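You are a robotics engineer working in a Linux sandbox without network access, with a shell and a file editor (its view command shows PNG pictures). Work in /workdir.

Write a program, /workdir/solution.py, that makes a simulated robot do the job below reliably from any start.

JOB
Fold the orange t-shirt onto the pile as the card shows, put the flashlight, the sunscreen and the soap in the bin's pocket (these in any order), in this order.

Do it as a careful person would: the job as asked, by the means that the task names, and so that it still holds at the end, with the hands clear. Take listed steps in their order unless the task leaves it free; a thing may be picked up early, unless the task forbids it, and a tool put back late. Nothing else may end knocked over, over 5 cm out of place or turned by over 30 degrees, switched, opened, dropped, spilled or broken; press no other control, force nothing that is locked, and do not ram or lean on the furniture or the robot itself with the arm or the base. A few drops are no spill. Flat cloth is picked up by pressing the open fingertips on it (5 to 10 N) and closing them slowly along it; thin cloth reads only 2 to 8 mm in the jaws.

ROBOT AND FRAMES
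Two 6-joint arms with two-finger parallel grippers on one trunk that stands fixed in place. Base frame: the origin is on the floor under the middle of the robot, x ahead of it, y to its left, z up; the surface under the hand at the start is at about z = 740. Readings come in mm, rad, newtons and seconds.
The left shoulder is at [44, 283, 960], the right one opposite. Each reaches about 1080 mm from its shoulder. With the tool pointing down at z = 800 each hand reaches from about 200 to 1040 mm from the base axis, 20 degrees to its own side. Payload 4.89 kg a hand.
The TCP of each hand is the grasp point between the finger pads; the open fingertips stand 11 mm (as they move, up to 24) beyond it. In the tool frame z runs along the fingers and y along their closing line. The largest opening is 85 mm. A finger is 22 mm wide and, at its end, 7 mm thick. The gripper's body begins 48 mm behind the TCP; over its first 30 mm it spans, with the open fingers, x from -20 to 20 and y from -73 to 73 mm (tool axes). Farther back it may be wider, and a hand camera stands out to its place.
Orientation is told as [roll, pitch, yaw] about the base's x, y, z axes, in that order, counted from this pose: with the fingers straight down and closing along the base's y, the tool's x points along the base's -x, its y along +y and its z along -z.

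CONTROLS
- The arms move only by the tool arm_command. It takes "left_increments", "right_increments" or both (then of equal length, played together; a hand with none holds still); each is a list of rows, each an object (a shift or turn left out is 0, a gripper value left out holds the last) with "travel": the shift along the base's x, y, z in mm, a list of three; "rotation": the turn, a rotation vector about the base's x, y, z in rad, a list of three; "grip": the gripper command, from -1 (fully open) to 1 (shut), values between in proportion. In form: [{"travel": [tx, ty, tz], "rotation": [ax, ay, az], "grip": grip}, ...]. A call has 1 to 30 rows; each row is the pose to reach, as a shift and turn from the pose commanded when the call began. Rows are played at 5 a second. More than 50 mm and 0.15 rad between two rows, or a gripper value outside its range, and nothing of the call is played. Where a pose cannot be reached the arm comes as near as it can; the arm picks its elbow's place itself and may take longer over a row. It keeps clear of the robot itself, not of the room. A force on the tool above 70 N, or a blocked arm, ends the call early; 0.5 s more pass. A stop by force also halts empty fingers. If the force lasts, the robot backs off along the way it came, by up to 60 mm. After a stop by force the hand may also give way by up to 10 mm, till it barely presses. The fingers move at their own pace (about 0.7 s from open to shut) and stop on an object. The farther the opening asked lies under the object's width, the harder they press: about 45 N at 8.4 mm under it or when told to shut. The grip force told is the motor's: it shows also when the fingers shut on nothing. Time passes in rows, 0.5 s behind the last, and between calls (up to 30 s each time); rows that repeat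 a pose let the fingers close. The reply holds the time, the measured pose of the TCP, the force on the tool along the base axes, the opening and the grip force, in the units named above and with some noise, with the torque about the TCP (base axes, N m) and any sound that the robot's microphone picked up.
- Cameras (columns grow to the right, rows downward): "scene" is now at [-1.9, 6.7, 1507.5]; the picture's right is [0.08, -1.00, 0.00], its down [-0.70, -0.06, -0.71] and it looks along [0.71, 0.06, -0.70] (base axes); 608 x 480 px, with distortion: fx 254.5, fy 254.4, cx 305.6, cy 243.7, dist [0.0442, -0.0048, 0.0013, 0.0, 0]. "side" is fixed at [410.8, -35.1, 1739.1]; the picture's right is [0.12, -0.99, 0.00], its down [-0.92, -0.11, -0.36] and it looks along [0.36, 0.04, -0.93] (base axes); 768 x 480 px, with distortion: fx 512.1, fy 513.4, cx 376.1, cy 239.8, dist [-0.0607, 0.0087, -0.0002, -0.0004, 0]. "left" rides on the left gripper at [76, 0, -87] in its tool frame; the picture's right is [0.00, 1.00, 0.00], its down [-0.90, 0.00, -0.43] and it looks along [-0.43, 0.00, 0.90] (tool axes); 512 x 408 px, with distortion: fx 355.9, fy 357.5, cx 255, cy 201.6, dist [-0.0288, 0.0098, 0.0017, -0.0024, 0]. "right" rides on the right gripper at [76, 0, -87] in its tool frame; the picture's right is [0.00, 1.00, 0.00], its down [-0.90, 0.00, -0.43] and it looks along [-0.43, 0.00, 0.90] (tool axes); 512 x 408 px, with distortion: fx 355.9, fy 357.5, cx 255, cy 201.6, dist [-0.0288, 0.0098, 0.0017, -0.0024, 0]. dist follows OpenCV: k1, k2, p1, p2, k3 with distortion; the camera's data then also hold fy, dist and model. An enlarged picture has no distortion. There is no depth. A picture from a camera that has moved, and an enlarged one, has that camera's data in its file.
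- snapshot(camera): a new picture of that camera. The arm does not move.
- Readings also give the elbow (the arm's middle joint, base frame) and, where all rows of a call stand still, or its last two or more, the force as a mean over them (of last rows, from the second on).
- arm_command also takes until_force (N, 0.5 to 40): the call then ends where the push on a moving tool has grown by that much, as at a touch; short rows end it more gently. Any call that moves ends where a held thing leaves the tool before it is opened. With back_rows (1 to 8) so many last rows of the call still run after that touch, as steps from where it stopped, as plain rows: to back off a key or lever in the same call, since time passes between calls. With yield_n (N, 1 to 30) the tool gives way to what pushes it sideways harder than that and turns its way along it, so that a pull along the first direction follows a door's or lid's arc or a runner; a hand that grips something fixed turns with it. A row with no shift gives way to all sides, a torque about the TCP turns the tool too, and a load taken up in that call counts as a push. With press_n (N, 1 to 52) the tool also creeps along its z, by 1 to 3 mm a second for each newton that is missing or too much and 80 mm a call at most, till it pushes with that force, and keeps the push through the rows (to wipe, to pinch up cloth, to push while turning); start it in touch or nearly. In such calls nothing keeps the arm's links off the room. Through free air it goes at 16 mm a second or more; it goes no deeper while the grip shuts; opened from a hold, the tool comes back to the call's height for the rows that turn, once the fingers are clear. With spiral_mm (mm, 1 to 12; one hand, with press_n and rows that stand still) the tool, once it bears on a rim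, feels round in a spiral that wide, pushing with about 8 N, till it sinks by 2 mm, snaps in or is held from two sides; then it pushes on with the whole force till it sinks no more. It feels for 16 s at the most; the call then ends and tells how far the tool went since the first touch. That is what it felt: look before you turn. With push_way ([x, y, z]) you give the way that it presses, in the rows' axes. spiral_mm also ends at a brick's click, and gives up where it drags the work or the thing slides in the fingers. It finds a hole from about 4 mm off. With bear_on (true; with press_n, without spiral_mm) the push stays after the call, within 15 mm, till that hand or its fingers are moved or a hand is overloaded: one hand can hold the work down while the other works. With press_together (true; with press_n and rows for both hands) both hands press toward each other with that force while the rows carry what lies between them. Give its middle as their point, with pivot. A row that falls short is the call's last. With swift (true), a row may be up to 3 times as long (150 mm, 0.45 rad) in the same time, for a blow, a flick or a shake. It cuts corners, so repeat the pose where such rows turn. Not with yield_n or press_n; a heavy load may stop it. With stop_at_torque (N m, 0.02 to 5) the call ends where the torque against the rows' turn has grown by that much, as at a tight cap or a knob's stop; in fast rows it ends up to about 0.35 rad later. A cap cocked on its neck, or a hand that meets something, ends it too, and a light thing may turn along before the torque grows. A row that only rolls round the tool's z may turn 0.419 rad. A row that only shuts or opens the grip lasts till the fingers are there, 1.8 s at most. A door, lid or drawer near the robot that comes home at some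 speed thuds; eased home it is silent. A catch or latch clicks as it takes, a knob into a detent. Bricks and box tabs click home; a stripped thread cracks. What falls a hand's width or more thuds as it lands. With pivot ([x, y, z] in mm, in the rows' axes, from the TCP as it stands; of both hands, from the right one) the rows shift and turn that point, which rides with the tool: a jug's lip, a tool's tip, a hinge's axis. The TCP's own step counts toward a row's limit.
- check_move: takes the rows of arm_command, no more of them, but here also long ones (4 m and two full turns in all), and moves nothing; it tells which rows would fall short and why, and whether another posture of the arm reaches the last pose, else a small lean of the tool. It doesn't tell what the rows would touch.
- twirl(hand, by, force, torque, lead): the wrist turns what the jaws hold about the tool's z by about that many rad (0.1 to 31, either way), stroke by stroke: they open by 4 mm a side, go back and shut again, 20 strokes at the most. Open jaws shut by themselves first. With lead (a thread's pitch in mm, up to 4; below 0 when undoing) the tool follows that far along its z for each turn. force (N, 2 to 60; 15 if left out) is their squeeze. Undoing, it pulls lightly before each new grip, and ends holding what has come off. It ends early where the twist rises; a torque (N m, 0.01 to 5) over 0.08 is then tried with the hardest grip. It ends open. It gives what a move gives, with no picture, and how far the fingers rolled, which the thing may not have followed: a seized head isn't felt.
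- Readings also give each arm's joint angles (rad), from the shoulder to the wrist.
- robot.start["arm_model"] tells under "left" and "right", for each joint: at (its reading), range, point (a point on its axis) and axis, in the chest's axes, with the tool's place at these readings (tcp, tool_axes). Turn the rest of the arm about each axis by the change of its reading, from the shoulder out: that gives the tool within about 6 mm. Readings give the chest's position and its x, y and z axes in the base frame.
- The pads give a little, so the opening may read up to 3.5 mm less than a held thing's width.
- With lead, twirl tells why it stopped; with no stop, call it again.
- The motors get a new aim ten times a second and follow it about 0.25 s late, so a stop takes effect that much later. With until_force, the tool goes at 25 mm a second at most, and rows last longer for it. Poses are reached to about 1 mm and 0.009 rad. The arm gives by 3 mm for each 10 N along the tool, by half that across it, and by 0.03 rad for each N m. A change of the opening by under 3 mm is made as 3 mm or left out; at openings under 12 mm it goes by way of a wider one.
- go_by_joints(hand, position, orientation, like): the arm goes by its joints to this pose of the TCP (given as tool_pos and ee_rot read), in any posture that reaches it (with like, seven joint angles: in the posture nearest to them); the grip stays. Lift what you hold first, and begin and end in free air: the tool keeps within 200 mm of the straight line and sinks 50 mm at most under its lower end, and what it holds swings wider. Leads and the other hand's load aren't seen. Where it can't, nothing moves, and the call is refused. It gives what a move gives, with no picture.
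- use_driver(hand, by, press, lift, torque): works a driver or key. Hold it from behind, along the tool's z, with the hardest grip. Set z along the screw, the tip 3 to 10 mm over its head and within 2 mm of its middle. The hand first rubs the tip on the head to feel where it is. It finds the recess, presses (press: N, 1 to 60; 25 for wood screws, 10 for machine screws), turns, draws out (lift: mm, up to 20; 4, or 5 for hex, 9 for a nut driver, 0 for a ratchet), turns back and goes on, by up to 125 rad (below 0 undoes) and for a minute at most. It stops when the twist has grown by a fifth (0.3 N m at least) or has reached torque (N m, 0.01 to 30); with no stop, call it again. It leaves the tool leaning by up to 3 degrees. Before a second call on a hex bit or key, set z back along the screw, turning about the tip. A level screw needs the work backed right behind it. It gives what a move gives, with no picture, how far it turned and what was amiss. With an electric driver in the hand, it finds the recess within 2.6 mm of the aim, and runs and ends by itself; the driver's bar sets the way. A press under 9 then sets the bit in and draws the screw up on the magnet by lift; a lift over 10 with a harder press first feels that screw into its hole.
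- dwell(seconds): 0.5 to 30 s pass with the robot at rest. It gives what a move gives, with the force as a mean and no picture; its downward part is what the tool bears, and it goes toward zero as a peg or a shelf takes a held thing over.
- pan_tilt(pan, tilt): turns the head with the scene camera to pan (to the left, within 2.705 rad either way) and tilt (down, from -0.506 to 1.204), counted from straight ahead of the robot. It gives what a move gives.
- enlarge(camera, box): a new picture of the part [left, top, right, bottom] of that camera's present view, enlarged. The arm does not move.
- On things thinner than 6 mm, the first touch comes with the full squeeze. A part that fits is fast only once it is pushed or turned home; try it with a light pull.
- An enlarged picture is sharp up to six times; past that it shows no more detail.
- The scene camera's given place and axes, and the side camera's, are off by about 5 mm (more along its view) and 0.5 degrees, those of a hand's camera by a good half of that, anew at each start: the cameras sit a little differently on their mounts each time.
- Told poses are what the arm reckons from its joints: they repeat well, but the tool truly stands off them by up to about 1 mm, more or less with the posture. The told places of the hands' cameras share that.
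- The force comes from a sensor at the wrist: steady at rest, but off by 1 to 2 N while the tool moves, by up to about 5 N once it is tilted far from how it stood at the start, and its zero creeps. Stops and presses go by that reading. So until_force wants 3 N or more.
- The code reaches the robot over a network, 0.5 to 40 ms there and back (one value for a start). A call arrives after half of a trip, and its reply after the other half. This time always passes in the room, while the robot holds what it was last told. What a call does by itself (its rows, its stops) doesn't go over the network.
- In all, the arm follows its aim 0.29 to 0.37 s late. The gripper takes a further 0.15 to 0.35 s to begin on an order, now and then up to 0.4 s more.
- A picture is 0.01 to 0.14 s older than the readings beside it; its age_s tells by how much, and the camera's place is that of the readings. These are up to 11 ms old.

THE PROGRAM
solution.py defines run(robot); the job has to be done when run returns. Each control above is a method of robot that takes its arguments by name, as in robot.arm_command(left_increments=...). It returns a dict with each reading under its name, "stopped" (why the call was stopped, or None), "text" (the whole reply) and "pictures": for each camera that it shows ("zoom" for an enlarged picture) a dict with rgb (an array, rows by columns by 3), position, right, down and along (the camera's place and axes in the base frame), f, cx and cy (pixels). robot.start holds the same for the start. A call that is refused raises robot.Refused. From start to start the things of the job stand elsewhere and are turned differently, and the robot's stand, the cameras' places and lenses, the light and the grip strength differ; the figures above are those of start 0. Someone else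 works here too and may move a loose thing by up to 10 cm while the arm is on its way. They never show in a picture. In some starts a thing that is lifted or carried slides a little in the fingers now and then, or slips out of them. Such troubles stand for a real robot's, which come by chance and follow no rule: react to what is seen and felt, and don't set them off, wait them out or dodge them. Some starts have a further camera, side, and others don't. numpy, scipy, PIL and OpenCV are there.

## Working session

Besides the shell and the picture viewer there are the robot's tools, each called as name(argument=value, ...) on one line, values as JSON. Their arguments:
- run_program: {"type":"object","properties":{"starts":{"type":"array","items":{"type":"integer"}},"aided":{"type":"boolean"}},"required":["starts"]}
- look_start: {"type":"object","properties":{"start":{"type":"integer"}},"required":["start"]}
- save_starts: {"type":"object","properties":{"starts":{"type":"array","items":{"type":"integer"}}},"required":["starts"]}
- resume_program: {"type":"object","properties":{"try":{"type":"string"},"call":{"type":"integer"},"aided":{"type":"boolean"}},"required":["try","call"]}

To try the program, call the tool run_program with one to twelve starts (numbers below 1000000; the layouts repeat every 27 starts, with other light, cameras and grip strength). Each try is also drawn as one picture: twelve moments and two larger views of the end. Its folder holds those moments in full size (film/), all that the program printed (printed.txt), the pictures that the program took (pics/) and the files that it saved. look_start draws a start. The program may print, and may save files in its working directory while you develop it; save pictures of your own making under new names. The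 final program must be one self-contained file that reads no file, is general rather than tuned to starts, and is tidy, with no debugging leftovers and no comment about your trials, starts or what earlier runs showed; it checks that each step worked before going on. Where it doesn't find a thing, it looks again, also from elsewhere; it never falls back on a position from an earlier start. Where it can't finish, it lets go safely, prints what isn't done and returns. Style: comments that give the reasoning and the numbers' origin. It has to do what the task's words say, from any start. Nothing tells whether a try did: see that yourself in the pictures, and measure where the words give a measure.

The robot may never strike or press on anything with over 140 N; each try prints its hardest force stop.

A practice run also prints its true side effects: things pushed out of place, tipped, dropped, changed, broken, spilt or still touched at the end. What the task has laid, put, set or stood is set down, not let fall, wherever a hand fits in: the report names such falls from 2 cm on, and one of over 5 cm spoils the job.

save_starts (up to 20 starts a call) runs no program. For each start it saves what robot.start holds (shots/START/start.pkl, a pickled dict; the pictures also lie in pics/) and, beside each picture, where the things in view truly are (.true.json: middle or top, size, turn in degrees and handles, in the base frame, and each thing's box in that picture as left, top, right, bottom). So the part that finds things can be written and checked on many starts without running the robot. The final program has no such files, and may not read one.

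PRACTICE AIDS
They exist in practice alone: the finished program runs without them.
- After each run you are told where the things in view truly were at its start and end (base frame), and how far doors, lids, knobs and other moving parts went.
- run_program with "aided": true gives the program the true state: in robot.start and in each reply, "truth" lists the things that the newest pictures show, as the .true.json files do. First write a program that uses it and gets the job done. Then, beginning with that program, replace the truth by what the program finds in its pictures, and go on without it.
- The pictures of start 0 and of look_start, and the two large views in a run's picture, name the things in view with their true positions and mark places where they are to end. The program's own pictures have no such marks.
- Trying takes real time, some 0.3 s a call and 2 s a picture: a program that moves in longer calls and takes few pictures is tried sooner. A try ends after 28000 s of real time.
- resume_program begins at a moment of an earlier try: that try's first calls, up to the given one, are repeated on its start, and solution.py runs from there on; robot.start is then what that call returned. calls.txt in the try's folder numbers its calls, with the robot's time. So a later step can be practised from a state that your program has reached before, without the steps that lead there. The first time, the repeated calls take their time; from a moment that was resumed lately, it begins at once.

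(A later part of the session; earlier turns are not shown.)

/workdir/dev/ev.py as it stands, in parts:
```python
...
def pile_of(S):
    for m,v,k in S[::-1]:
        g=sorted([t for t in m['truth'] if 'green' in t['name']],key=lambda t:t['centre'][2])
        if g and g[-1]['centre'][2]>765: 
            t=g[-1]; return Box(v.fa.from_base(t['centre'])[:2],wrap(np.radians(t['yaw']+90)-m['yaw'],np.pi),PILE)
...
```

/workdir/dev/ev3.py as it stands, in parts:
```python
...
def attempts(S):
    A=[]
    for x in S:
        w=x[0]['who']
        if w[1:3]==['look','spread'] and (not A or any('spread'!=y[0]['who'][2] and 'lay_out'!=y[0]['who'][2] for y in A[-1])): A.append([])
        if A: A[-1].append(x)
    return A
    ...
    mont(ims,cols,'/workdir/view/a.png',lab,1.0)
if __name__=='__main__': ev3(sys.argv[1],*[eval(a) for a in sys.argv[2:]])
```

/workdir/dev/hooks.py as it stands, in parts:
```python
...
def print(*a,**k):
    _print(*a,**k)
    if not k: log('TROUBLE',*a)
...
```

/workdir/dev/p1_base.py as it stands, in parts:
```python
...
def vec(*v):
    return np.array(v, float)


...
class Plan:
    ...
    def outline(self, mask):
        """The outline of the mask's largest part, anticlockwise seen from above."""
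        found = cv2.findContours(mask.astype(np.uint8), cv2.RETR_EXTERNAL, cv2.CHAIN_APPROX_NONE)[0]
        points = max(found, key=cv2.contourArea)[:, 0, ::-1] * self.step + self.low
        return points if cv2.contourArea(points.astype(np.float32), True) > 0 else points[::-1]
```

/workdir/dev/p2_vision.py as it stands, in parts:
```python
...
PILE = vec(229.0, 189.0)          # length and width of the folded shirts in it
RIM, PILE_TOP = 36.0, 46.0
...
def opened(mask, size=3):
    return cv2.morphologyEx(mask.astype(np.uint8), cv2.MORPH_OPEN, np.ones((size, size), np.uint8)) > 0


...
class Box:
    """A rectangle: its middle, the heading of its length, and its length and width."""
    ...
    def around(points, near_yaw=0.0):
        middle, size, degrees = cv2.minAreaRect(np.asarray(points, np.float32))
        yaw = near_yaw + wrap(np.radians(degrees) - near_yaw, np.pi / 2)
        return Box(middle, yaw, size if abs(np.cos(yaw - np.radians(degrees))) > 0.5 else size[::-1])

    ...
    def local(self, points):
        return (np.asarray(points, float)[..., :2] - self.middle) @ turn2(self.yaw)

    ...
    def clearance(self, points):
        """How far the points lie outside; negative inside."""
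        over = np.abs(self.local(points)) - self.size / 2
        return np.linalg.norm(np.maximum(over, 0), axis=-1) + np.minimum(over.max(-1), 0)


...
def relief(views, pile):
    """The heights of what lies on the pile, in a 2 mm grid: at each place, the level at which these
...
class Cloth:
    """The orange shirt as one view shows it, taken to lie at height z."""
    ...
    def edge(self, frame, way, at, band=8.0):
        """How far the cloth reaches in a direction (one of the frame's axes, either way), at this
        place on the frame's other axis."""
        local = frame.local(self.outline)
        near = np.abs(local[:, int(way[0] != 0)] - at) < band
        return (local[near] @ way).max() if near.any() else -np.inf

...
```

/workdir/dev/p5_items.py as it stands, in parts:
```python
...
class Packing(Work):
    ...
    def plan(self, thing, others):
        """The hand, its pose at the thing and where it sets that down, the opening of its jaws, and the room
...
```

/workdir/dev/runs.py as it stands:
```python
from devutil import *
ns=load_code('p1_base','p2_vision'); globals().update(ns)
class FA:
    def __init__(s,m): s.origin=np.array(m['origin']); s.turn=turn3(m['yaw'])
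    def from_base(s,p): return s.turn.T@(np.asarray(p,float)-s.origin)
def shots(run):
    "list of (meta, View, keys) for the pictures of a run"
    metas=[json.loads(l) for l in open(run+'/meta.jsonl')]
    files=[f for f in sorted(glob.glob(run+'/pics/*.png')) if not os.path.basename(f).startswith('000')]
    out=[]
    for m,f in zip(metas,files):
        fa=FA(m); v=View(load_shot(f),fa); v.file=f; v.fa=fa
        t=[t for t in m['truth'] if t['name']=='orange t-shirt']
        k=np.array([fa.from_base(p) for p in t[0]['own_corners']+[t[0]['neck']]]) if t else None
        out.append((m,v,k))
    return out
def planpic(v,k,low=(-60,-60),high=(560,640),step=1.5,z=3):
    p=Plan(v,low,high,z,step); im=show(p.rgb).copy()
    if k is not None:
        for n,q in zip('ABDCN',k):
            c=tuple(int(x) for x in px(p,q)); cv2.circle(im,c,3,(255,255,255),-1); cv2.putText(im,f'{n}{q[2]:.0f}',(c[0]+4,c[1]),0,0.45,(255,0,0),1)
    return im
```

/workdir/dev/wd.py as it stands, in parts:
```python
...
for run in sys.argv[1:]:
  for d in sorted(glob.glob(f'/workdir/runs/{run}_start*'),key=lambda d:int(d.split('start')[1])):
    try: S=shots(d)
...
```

View /workdir/view/a.png

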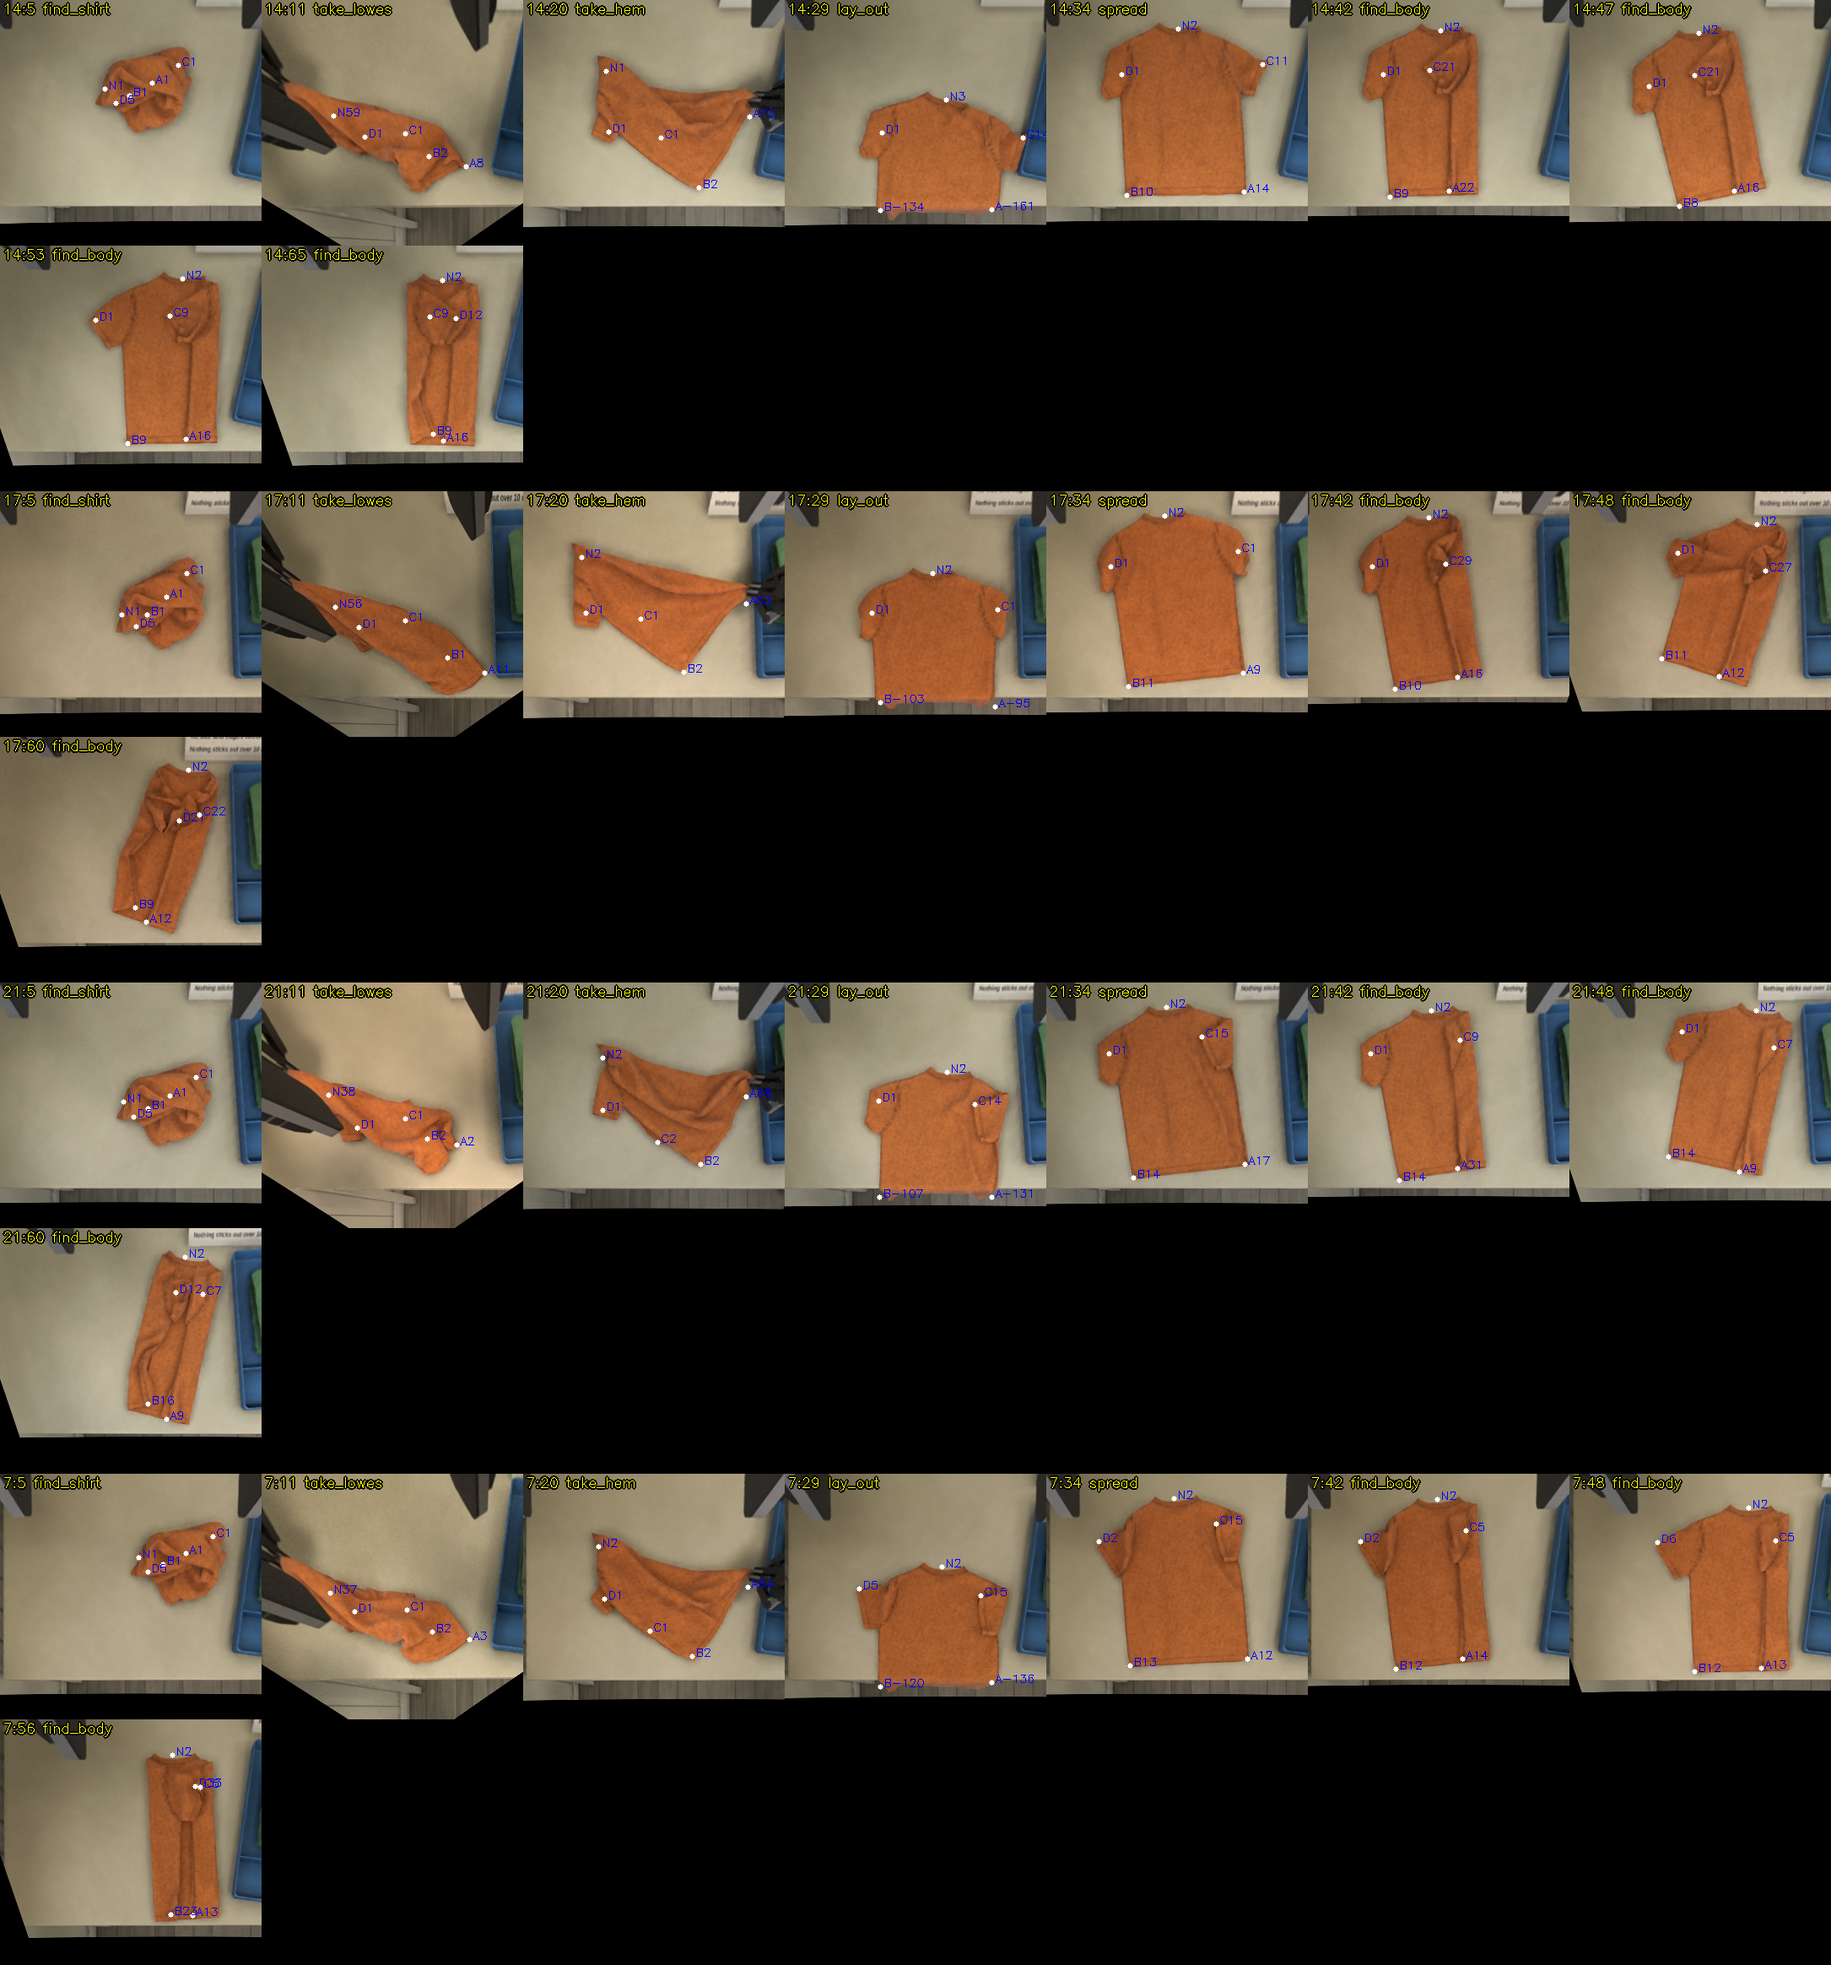

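```bash
cd /workdir/dev; cat ev.py | head -30; cat > mf.py <<'E'
from ev3 import *
import glob,re
def parts(X,pile):
    views=[y[1] for y in X]; cloth=Cloth(views[0],PILE_TOP+12)
    o=pile.local(cloth.outline); out=np.array([-o.min(0),o.max(0)])-PILE/2
    sides=[cloth.edge(pile,vec(0,s),at)-PILE[1]/2 for s in(1,-1) for at in(-75,0,60)]
    fold=[cloth.edge(pile,vec(-1,0),at)-PILE[0]/2 for at in(-55,0,55)]
    far=[cloth.edge(pile,vec(1,0),at,20)-PILE[0]/2 for at in(-55,55)]
    usual,top=np.percentile(relief(views,pile),(50,95)) if len(views)>1 else (0,0)
    rest=Box.around(cloth.plan.outline(opened(cloth.mask,25)),pile.yaw)
    return dict(out=np.abs(out).max(),L=out.sum(0)[0],W=out.sum(0)[1],side=-min(sides),fold=-min(fold),far=-min(far),rel=top-usual,stick=rest.clearance(cloth.outline).max(),yaw=np.degrees(rest.yaw-pile.yaw))
if __name__=='__main__':
  for run in sys.argv[1].split(','):
    for d in sorted(glob.glob(f'/workdir/runs/{run}_start*'),key=lambda d:int(d.split('start')[1])):
        S=shots(d)
        for A in attempts(S):
            X=[y for y in A if 'is_neat' in y[0]['who'] or 'misfit' in y[0]['who']]
            if not X: continue
            pile=pile_of(S[:[q[0]['n'] for q in S].index(X[0][0]['n'])+1])
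            p=parts(X,pile); m=max(abs(p[k]) for k in('out','L','W','side','fold','rel'))
            print(d.split('/')[-1].ljust(12),' '.join(f'{k} {v:3.0f}' for k,v in p.items()),'=> %.0f'%m)
E
python3 mf.py 025,022
```

```text
"final state in the top green shirt's frame, from the truth, with a stereo height map"
import sys
from runs import *
np.set_printoptions(precision=0,suppress=True,linewidth=200)
def pile_of(S):
    for m,v,k in S[::-1]:
        g=sorted([t for t in m['truth'] if 'green' in t['name']],key=lambda t:t['centre'][2])
        if g and g[-1]['centre'][2]>765: 
            t=g[-1]; return Box(v.fa.from_base(t['centre'])[:2],wrap(np.radians(t['yaw']+90)-m['yaw'],np.pi),PILE)
def heights(views,box,zs=np.arange(36,110,1.5),step=2.0):
    u,w=np.meshgrid(np.arange(140,-140,-step),np.arange(125,-125,-step),indexing='ij'); xy=box.place(np.stack([u,w],-1))
    G=[]
    for v in views:
        g=np.log(v.rgb[...,:2].mean(-1).astype(np.float32)+4); G.append(cv2.GaussianBlur(g,(0,0),0.8)-cv2.GaussianBlur(g,(0,0),6))
    O=[Tints(v.rgb) for v in views]; O=[(~(t.green|t.bin_blue)).astype(np.float32) for t in O]
    sc=[];oo=[]
    bl=lambda a:cv2.GaussianBlur(a,(0,0),3.0)
    for z in zs:
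        P=[v.project(np.dstack([xy,np.full(u.shape,z)])).astype(np.float32) for v in views]
        I=[cv2.remap(g,p[...,0],p[...,1],cv2.INTER_LINEAR) for g,p in zip(G,P)]
        oo.append(np.min([cv2.remap(o,p[...,0],p[...,1],cv2.INTER_LINEAR) for o,p in zip(O,P)],0))
        s=0;n=0
        for a,b in itertools.combinations(I,2):
            s=s+bl(a*b)/np.sqrt(bl(a*a)*bl(b*b)+1e-9); n+=1
        sc.append(cv2.GaussianBlur(s/n,(0,0),1.5))
    sc=np.array(sc); k=sc.argmax(0); h=zs[k]; ok=(np.take_along_axis(np.array(oo),k[None],0)[0]>0.5)&(sc.max(0)>0.45)
    return h,ok,u,w
def ev(run,starts):
    ims=[];lab=[]
    for s in starts:
025_start4   out  13 L -19 W   0 side   9 fold   7 far  22 rel  12 stick   3 yaw   2 => 19
025_start7   out  18 L -22 W  -6 side  15 fold   8 far  21 rel  15 stick   8 yaw   1 => 22
025_start7   out   2 L  -2 W   0 side  13 fold  10 far  24 rel  10 stick  10 yaw   6 => 13
025_start8   out   8 L -10 W   4 side  14 fold  12 far  16 rel   4 stick   6 yaw   0 => 14
025_start9   out  10 L -13 W  -2 side   8 fold  10 far  16 rel   9 stick   5 yaw  -3 => 13
025_start14  out  13 L -10 W  16 side   4 fold   6 far  18 rel  10 stick  14 yaw   0 => 16
025_start17  out  15 L  -6 W  16 side  19 fold  10 far   8 rel   4 stick   8 yaw  -3 => 19
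025_start19  out  11 L  -8 W  -3 side  19 fold   6 far  15 rel  14 stick   3 yaw   2 => 19
025_start20  out   9 L  -7 W  -4 side   8 fold   9 far  13 rel   6 stick   4 yaw   1 => 9
025_start21  out  10 L -16 W   4 side   3 fold  13 far  15 rel   8 stick   7 yaw   2 => 16
025_start22  out   4 L  -4 W  -1 side  11 fold   8 far  12 rel   4 stick   6 yaw   3 => 11
025_start23  out  13 L   2 W   6 side  19 fold  15 far   4 rel  15 stick   4 yaw   7 => 19
025_start25  out   5 L  -9 W  -6 side   9 fold   7 far   8 rel   6 stick   8 yaw   0 => 9
022_start40  out  11 L  -1 W   8 side   6 fold  11 far  15 rel   9 stick   9 yaw   2 => 11
022_start42  out  12 L -10 W  -1 side   8 fold   7 far  19 rel   6 stick   4 yaw   3 => 12
022_start43  out  10 L  -8 W  -3 side  10 fold   1 far  10 rel   8 stick   8 yaw   1 => 10
022_start45  out  25 L -11 W  10 side   5 fold  -5 far  42 rel   9 stick   7 yaw   4 => 25
022_start47  out  11 L  -9 W  21 side   9 fold   6 far  14 rel   6 stick   8 yaw   5 => 21
022_start49  out  10 L   4 W  -4 side  10 fold   3 far  25 rel  10 stick   3 yaw   3 => 10
022_start51  out   9 L -14 W  -6 side  10 fold   7 far  11 rel   6 stick   7 yaw   1 => 14
022_start52  out  13 L   4 W  13 side   4 fold  -6 far  18 rel  12 stick  12 yaw   4 => 13
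022_start53  out   7 L  -4 W   2 side   8 fold   6 far  16 rel   4 stick   8 yaw   1 => 8
```

```bash
cd /workdir/dev; wc -l p*.py hooks.py e14.py mock.py mf.py; cat x.sh; cat e14.py; cat p1_base.py
```

```text
   411 p1_base.py
   338 p2_vision.py
   276 p3_work.py
   478 p4_shirt.py
   227 p5_items.py
    19 p6_run.py
    12 pl.py
    85 hooks.py
     2 e14.py
    65 mock.py
    21 mf.py
  1934 total
#!/bin/bash
# experiment = parts + logging hooks + the script on stdin
cd /workdir; cat dev/p1_base.py dev/p2_vision.py dev/p3_work.py dev/p[4-9]_*.py dev/hooks.py - 2>/dev/null > solution.py; python3 -m py_compile solution.py
PATIENCE=450.0
def main(robot): _run(robot)
import itertools

import numpy as np
import cv2
from scipy import ndimage, optimize
from scipy.spatial.transform import Rotation

HANDS = ("left", "right")
OTHER = {"left": "right", "right": "left"}
SIDE = {"left": 1.0, "right": -1.0}


class Trouble(Exception):
    """A step did not work out; the caller may try it anew."""


def vec(*v):
    return np.array(v, float)


def unit(v):
    v = np.asarray(v, float)
    return v / max(np.linalg.norm(v), 1e-9)


def heading(a):
    return vec(np.cos(a), np.sin(a))


def angle(v):
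    return float(np.arctan2(v[1], v[0]))


def perp(v):
    return vec(-v[1], v[0])


def wrap(a, period=2 * np.pi):
    return (a + period / 2) % period - period / 2


def dist(a, b):
    return float(np.linalg.norm(np.asarray(a, float) - b))


def turn2(a):
    return np.array([[np.cos(a), -np.sin(a)], [np.sin(a), np.cos(a)]])


def turn3(a):
    return Rotation.from_rotvec([0, 0, a]).as_matrix()


# ----------------------------------------------------------------------------------------------
# Arms. All places are in the table's frame: x from its front edge inward, y to the left, z up
# from its top.
# ----------------------------------------------------------------------------------------------

TOOL_DOWN = np.diag([-1.0, 1.0, -1.0])
TIP = 24.0                        # the shut fingertips stand this far beyond the TCP
FAST, BRISK = 600.0, 400.0        # mm/s for an empty hand, and for one that carries the shirt
CAMERA = vec(76, 0, -87)          # the hand camera, in the tool's frame


def tip_length(opening):
    """The fingertips swing on 57 mm links: 24 mm beyond the TCP when shut, 11 mm when open."""
    return TIP - 57.0 + np.sqrt(57.0 ** 2 - (opening / 2 - 6.0) ** 2)


class Pose:
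    """Where the shut fingertips are, the yaw of the hand, and its lean: a level vector towards
    where the fingers point, as long as their angle from the vertical. At yaw 0 the jaws close
    along y and the camera is on the -x side."""

    def __init__(self, at, yaw=0.0, lean=(0.0, 0.0)):
        self.at, self.yaw, self.lean = np.array(at, float), float(yaw), np.array(lean, float)

    @property
    def axes(self):
        return Rotation.from_rotvec([self.lean[1], -self.lean[0], 0]).as_matrix() @ turn3(self.yaw) @ TOOL_DOWN

    @property
    def tcp(self):
        return self.at - TIP * self.axes[:, 2]

    def hull(self, opening):
        """Points on the fingers, which thicken from 7 mm at the tip to the body's 73 mm from the
        middle when open, on the wrist behind them, and on the camera."""
        tip = tip_length(opening)
        fingers = [(x, side * (opening / 2 + out), z) for x in (-12, 12) for side in (-1, 1)
                   for out, z in ((0, tip), (8, tip), (12, tip - 22), (22, tip - 40), (31, -48))]
        wrist = [(*(42 * heading(a)), -78) for a in np.arange(8) * np.pi / 4]
        camera = [(x, y, z) for x in (55, 80, 105) for y in (-25, 0, 25) for z in (-110, -65)]
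        return self.tcp + np.array(fingers + wrist + camera) @ self.axes.T

    def moved(self, dx=0.0, dy=0.0, dz=0.0):
        return Pose(self.at + (dx, dy, dz), self.yaw, self.lean)

    def to(self, xy=None, z=None):
        return Pose([*(self.at[:2] if xy is None else xy[:2]), self.at[2] if z is None else z], self.yaw, self.lean)

    def towards(self, other, s):
        return Pose(self.at + s * (other.at - self.at), self.yaw + s * (other.yaw - self.yaw),
                    self.lean + s * (other.lean - self.lean))

    @staticmethod
    def of(tcp, axes, near_yaw):
        z = axes[:, 2]
        lean = unit(z[:2]) * np.arccos(np.clip(-z[2], -1, 1))
        upright = Rotation.from_rotvec([-lean[1], lean[0], 0]).as_matrix() @ axes @ TOOL_DOWN
        return Pose(tcp + TIP * z, near_yaw + wrap(angle(upright[:, 0]) - near_yaw), lean)


class Arms:
    """Moves the hands along lists of poses and knows what they can reach."""

    # From robot.start["arm_model"]: upper arm plus forearm 817 mm, the wrist 134 mm to the inner
    # side and 100 mm on, the TCP 242 mm from the wrist, the wrist's first joint within 4.76 rad
    # and its last within 3.05 rad. The limits here keep a margin.
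    UPPER, FOREARM, OFFSET, WRIST, TOOL = 425.0, 392.0, 134.0, 100.0, 242.0
    STRETCH, BEND, ROLL = 803.0, 4.68, 2.9
    TRUNK = 200.0         # a low forearm has to end this far ahead of the arm's foot to clear the trunk
    HOUSING = 70.0        # radius of the wrist's housings, with 10 mm to spare
    # The table as a flight of steps, each given by its upper front left corner: its top, the bin
    # with the pile, and the things to the right of the bin.
    STEPS = ((0, 2000, 0), (0, 0, 46), (20, -290, 96))

    def __init__(self, robot):
        self.robot = robot
        self.reply = robot.start
        self.origin, self.yaw = vec(0, 0, 740), 0.0
        self.wall = np.inf
        self.aim = {}
        self.set_frame(self.origin, 0.0)

    def set_frame(self, origin, yaw):
        self.origin, self.yaw, self.turn = np.array(origin, float), yaw, turn3(yaw)
        chest = np.array(self.robot.start["chest position"])
        self.foot = {h: self.from_base(chest + self.robot.start["arm_model"][h]["point"][0]) for h in HANDS}
        self.ahead = self.turn.T @ vec(1, 0, 0)
        for hand in HANDS:
            self.aim[hand] = self.measured(hand)

    def from_base(self, p):
        return self.turn.T @ (np.asarray(p, float) - self.origin)

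    def to_base(self, p):
        return self.turn @ np.asarray(p, float) + self.origin

    def measured(self, hand):
        axes = self.turn.T @ Rotation.from_euler("xyz", self.reply[hand + "_ee_rot"]).as_matrix() @ TOOL_DOWN
        tcp = self.from_base(self.reply[hand + "_tool_pos"])
        return Pose.of(tcp, axes, self.arm_plane(hand, tcp - self.TOOL * axes[:, 2]))

    def force(self, hand):
        return self.turn.T @ np.array(self.reply[hand + "_force"])

    def opening(self, hand):
        return self.reply[hand + "_grip_width"]

    def arm_plane(self, hand, wrist):
        """The heading of the upright plane in which the arm bends."""
        x, y = np.moveaxis(wrist[..., :2] - self.foot[hand][:2], -1, 0)
        return np.arctan2(y, x) + SIDE[hand] * np.arcsin(np.minimum(1.0, self.OFFSET / np.hypot(x, y)))

    def reaches(self, hand, at, yaw, lean):
        """Whether the arm reaches these poses, with its forearm clear of the trunk, of the wall on
        the left and of what stands on the table. The arguments may be arrays of poses."""
        lean = np.asarray(lean, float)
        tilt = np.linalg.norm(lean, axis=-1, keepdims=True)
        along = np.concatenate([lean * np.sinc(tilt / np.pi), -np.cos(tilt)], -1)
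        wrist = at - (self.TOOL + TIP) * along
        plane = self.arm_plane(hand, wrist)
        across = np.stack([-np.sin(plane), np.cos(plane), 0 * plane], -1)
        link = np.cross(along, across)
        square = np.linalg.norm(link, axis=-1)      # near 0 the wrist's first and last axes line up
        link = link / square[..., None]
        end = wrist - self.WRIST * link + SIDE[hand] * self.OFFSET * across
        arm = end - self.foot[hand]
        span = np.linalg.norm(arm, axis=-1)
        out = np.stack([np.cos(plane), np.sin(plane), 0 * plane], -1)
        forearm = np.arctan2((arm * out).sum(-1), arm[..., 2]) + np.arccos(np.clip(
            (self.FOREARM ** 2 + span ** 2 - self.UPPER ** 2) / (2 * self.FOREARM * span), -1, 1))
        bend = forearm + np.arctan2((along * out).sum(-1), -along[..., 2])
        # The link, set upright again with the hand, points where the last joint reads 0.
        zero = link[..., :2] + link[..., 2:] * along[..., :2] / (1 - along[..., 2:])
        roll = yaw - plane - wrap(np.arctan2(zero[..., 1], zero[..., 0]) - plane)
        good = ((span > 230) & (span < self.STRETCH) & (np.abs(roll) < self.ROLL) & (square > 0.45) & (bend < self.BEND)
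                & ((arm @ self.ahead > self.TRUNK) | (arm[..., 2] > 60))
                & (np.maximum(end[..., 1], wrist[..., 1]) + self.HOUSING + 15 < self.wall))
        forearm = np.sin(forearm)[..., None] * out + np.cos(forearm)[..., None] * vec(0, 0, 1)
        for back, radius in ((0, self.HOUSING), (120, 55), (240, 55)):
            for corner in self.STEPS:
                good &= np.linalg.norm(np.maximum((end - back * forearm - corner) * (-1, 1, 1), 0), axis=-1) > radius
        return good

    def balls(self, hand, pose):
        """The arm as a chain of balls: their middles and radii, with the room that the robot's own
        check leaves between its arms."""
        along, foot = pose.axes[:, 2], self.foot[hand]
        wrist = pose.tcp - self.TOOL * along
        across = vec(*perp(heading(self.arm_plane(hand, wrist))), 0)
        inner = -SIDE[hand] * self.OFFSET * across
        bend = wrist - self.WRIST * unit(np.cross(along, across))
        end = bend - inner
        span = dist(end, foot)
        part = (self.UPPER ** 2 - self.FOREARM ** 2 + span ** 2) / (2 * span)
        elbow = foot + part * unit(end - foot) + np.sqrt(max(self.UPPER ** 2 - part ** 2, 0)) * np.cross(unit(end - foot), across)
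        links = ((foot + inner, elbow + inner, 85), (elbow + inner, elbow, 85), (elbow, end, 68), (end, bend, 62),
                 (bend, wrist, 62), (wrist, pose.tcp - 60 * along, 60), (pose.tcp - 60 * along, pose.at, 30),
                 (pose.tcp - 87 * along, pose.tcp + pose.axes @ CAMERA, 40))
        return (np.concatenate([np.linspace(a, b, 9) for a, b, _ in links]), np.repeat([r for _, _, r in links], 9))

    def room(self, hand, pose, other=None):
        """The gap between this arm and the other one, which stands where it is unless told."""
        (a, ra), (b, rb) = self.balls(hand, pose), self.balls(OTHER[hand], other or self.aim[OTHER[hand]])
        return (np.linalg.norm(a[:, None] - b, axis=-1) - ra[:, None] - rb).min()

    def leaning(self, hand, at, yaw, most=1.2, least=0.0):
        """The pose at this place that leans least, or None if there is none."""
        at = np.asarray(at, float)
        out = angle(at - self.foot[hand]) + vec(0, 0.4, -0.4, 0.8, -0.8, 1.2, -1.2)
        leans = (np.arange(least, most + 0.01, 0.04)[:, None, None] * heading(out).T).reshape(-1, 2)
        good = self.reaches(hand, at, yaw, leans)
        return Pose(at, yaw, leans[np.argmax(good)]) if good.any() else None

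    def nearest(self, hand, at, yaw, most=1.2, least=0.0):
        """As leaning, but a place out of reach is drawn in towards the arm."""
        at = np.array(at, float)
        for _ in range(40):
            pose = self.leaning(hand, at, yaw, most, least)
            if pose:
                return pose
            at[:2] += 12 * unit(self.foot[hand][:2] - at[:2])
        raise Trouble("the %s arm cannot reach %s" % (hand, at.round()))

    def poses(self, places, yaws, leans, level=False):
        """Poses at these places and yaws, for one hand or both, that the arms reach without meeting,
        leaning as nearly as they can as asked; None if there are none. With level, a hand adds
        lean only about the line between its fingertips."""
        grid = np.arange(-1.4, 1.41, 0.1)
        free = np.stack(np.meshgrid(grid, grid), -1).reshape(-1, 2)
        options = []
        for hand, place in places.items():
            tried = leans[hand] + (np.arange(-0.85, 0.86, 0.05)[:, None] * heading(yaws[hand]) if level else free)
            tried = tried[(np.linalg.norm(tried, axis=1) < (0.9 if level else 1.45))
                          & self.reaches(hand, place, yaws[hand], tried)]
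            cost = np.sum((tried - leans[hand]) ** 2, axis=1)
            options.append([(cost[k], Pose(place, yaws[hand], tried[k])) for k in np.argsort(cost)[:40]])
        for choice in sorted(itertools.product(*options), key=lambda choice: sum(cost for cost, _ in choice))[:400]:
            poses = {hand: pose for hand, (_, pose) in zip(places, choice)}
            # Hands that come down on the table need room on the way there too.
            if len(poses) == 1 or all(self.room("left", poses["left"].moved(dz=a), poses["right"].moved(dz=b)) > 8
                                      for a, b in ((0, 0), (70, 0), (0, 70))[:3 if level else 1]):
                return poses
        return None

    def call(self, name, **args):
        try:
            reply = getattr(self.robot, name)(**args)
        except self.robot.Refused as refusal:
            raise Trouble("%s was refused: %s" % (name, refusal))
        if "left_tool_pos" in reply:
            self.reply = reply
        return reply

    def play(self, rows, **options):
        """rows: hand -> list of (pose, opening or None), one for each fifth of a second."""
        for first in range(0, len(next(iter(rows.values()))), 30):
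            args = {}
            for hand, steps in rows.items():
                start, out = self.aim[hand], []
                for pose, opening in steps[first:first + 30]:
                    row = {"travel": (self.turn @ (pose.tcp - start.tcp)).tolist(),
                           "rotation": (self.turn @ Rotation.from_matrix(pose.axes @ start.axes.T).as_rotvec()).tolist()}
                    if opening is not None:
                        row["grip"] = float(np.clip(1 - opening / 42.5, -1, 1))
                    out.append(row)
                args[hand + "_increments"] = out
            stopped = self.call("arm_command", **args, **options)["stopped"]
            # Rows count from the commanded pose, which is not told: carry it along, and take the
            # reading instead after a stop, a shortfall, or for a hand at rest and free.
            for hand in HANDS:
                now = self.measured(hand)
                if hand in rows:
                    self.aim[hand] = rows[hand][first:first + 30][-1][0]
                    if stopped or dist(now.at, self.aim[hand].at) > 25:
                        self.aim[hand] = now
                elif np.linalg.norm(self.force(hand)) < 2:
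                    self.aim[hand] = now
            if stopped:
                return stopped
        return None

    def rows(self, paths, speed):
        """The rows for these paths, and whether they have to be swift."""
        last = {h: self.aim[h] for h in paths}
        rows = {h: [] for h in paths}
        swift = False
        for k in range(max(len(p) for p in paths.values())):
            goal, count = {}, 1
            for hand, path in paths.items():
                point = path[min(k, len(path) - 1)]
                pose, opening, pace = (*point, speed)[:3] if isinstance(point, tuple) else (point, None, speed)
                goal[hand] = pose, opening
                spin = np.hypot(pose.yaw - last[hand].yaw, dist(pose.lean, last[hand].lean))
                # A plain row may go 50 mm and 0.15 rad, a swift one three times that.
                count = max(count, int(np.ceil((dist(pose.at, last[hand].at) + 12 * spin) / (pace / 5))),
                            int(np.ceil(spin / (0.13 if pace <= 225 else min(0.4, pace / 1500)))))
                swift = swift or pace > 225
            for hand, (pose, opening) in goal.items():
                rows[hand] += [(last[hand].towards(pose, (i + 1) / count), opening) for i in range(count)]
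                last[hand] = pose
        return rows, swift

    def move(self, paths, speed=225.0, **options):
        """paths: hand -> waypoints, each a pose or (pose, opening[, speed]); the waypoints of two
        hands are passed together. Speeds are in mm/s. Returns why it was stopped, if it was."""
        rows, swift = self.rows(paths, speed)
        return self.play(rows, **options, **({"swift": True} if swift else {}))

    def travel(self, paths):
        """Moves empty hands fast: together, or one after the other where the arms would meet."""
        def gap(stages):
            now, least = dict(self.aim), 0.0
            for stage in stages:
                for row in zip(*self.rows(stage, FAST)[0].values()):
                    now.update((hand, pose) for hand, (pose, _) in zip(stage, row))
                    least = min(least, self.room("left", now["left"], now["right"]))
            return least

        plans = [[paths]] + [[{h: paths[h]} for h in order if h in paths] for order in (HANDS, HANDS[::-1])]
        for stage in max(plans, key=gap):
            stopped = self.move(stage, FAST)
            if stopped:
                raise Trouble("a move was stopped: %s" % stopped)

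    def go(self, hand, *path, **options):
        return self.move({hand: path}, **options)

    def picture(self, camera):
        return View(self.call("snapshot", camera=camera)["pictures"][camera], self)

    def close_up(self, target):
        """Turns the head to this place and enlarges the middle of its picture."""
        head = self.robot.start["pictures"]["scene"]
        x, y, z = self.to_base(target) - head["position"]
        self.call("pan_tilt", pan=angle((x, y)), tilt=float(np.arctan2(-z, np.hypot(x, y))))
        box = (head["cx"], head["cy"]) * 2 + head["f"] * vec(-0.3, -0.26, 0.3, 0.26)
        return View(self.call("enlarge", camera="scene", box=[int(v) for v in box])["pictures"]["zoom"], self)


class View:
    """A picture and its camera, in the table's frame."""

    def __init__(self, shot, arms):
        self.rgb = np.ascontiguousarray(shot["rgb"])
        self.position = arms.from_base(shot["position"])
        self.axes = np.array([arms.turn.T @ np.asarray(shot[k], float) for k in ("right", "down", "along")])
        self.lens = np.array([[shot["f"], 0, shot["cx"]], [0, shot.get("fy") or shot["f"], shot["cy"]], [0, 0, 1]])
        self.dist = np.zeros(5) if shot.get("dist") is None else np.asarray(shot["dist"], float)

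    def project(self, points):
        x, y, z = np.moveaxis((np.asarray(points, float) - self.position) @ self.axes.T, -1, 0)
        x, y = x / np.maximum(z, 1), y / np.maximum(z, 1)
        k1, k2, p1, p2, k3 = self.dist
        r2 = np.minimum(x * x + y * y, 3.0)
        gain = 1 + r2 * (k1 + r2 * (k2 + r2 * k3))
        x, y = x * gain + 2 * p1 * x * y + p2 * (r2 + 2 * x * x), y * gain + p1 * (r2 + 2 * y * y) + 2 * p2 * x * y
        return np.stack([x, y], -1) * self.lens[[0, 1], [0, 1]] + self.lens[:2, 2]

    def sample(self, image, places, z):
        """What an image that lies over this picture shows at a grid of places, at the heights z."""
        pixels = self.project(np.dstack([places, np.broadcast_to(z, places.shape[:2])])).astype(np.float32)
        return cv2.remap(image.astype(np.float32), pixels[..., 0], pixels[..., 1], cv2.INTER_LINEAR)

    def rays(self, pixels):
        flat = cv2.undistortPoints(np.asarray(pixels, float).reshape(-1, 1, 2), self.lens, self.dist)[:, 0]
        return np.column_stack([flat, np.ones(len(flat))]) @ self.axes

    def on_plane(self, pixels, z):
        rays = self.rays(pixels)
        return (self.position + rays * ((z - self.position[2]) / np.minimum(rays[:, 2:], -1e-3)))[:, :2]


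class Plan:
    """A view redrawn as seen from straight above, for things at height z. Rows run along x and
    columns along y."""

    def __init__(self, view, low, high, z=0.0, step=2.0):
        self.low, self.step = np.array(low, float), step
        x, y = np.meshgrid(np.arange(low[0], high[0], step), np.arange(low[1], high[1], step), indexing="ij")
        self.xy = np.stack([x, y], -1)
        self.pixels = view.project(np.stack([x, y, np.full_like(x, z)], -1)).astype(np.float32)
        self.rgb = self.sample(view.rgb)
        self.seen = self.sample(np.full(view.rgb.shape[:2], 255, np.uint8)) == 255

    def sample(self, image):
        return cv2.remap(image, self.pixels[..., 0], self.pixels[..., 1], cv2.INTER_LINEAR)

    def at(self, image, points, order=1):
        index = (np.asarray(points, float) - self.low) / self.step
        return ndimage.map_coordinates(image.astype(np.float32), np.moveaxis(index, -1, 0), order=order, mode="nearest")

    def outline(self, mask):
        """The outline of the mask's largest part, anticlockwise seen from above."""
        found = cv2.findContours(mask.astype(np.uint8), cv2.RETR_EXTERNAL, cv2.CHAIN_APPROX_NONE)[0]
        points = max(found, key=cv2.contourArea)[:, 0, ::-1] * self.step + self.low
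        return points if cv2.contourArea(points.astype(np.float32), True) > 0 else points[::-1]
```

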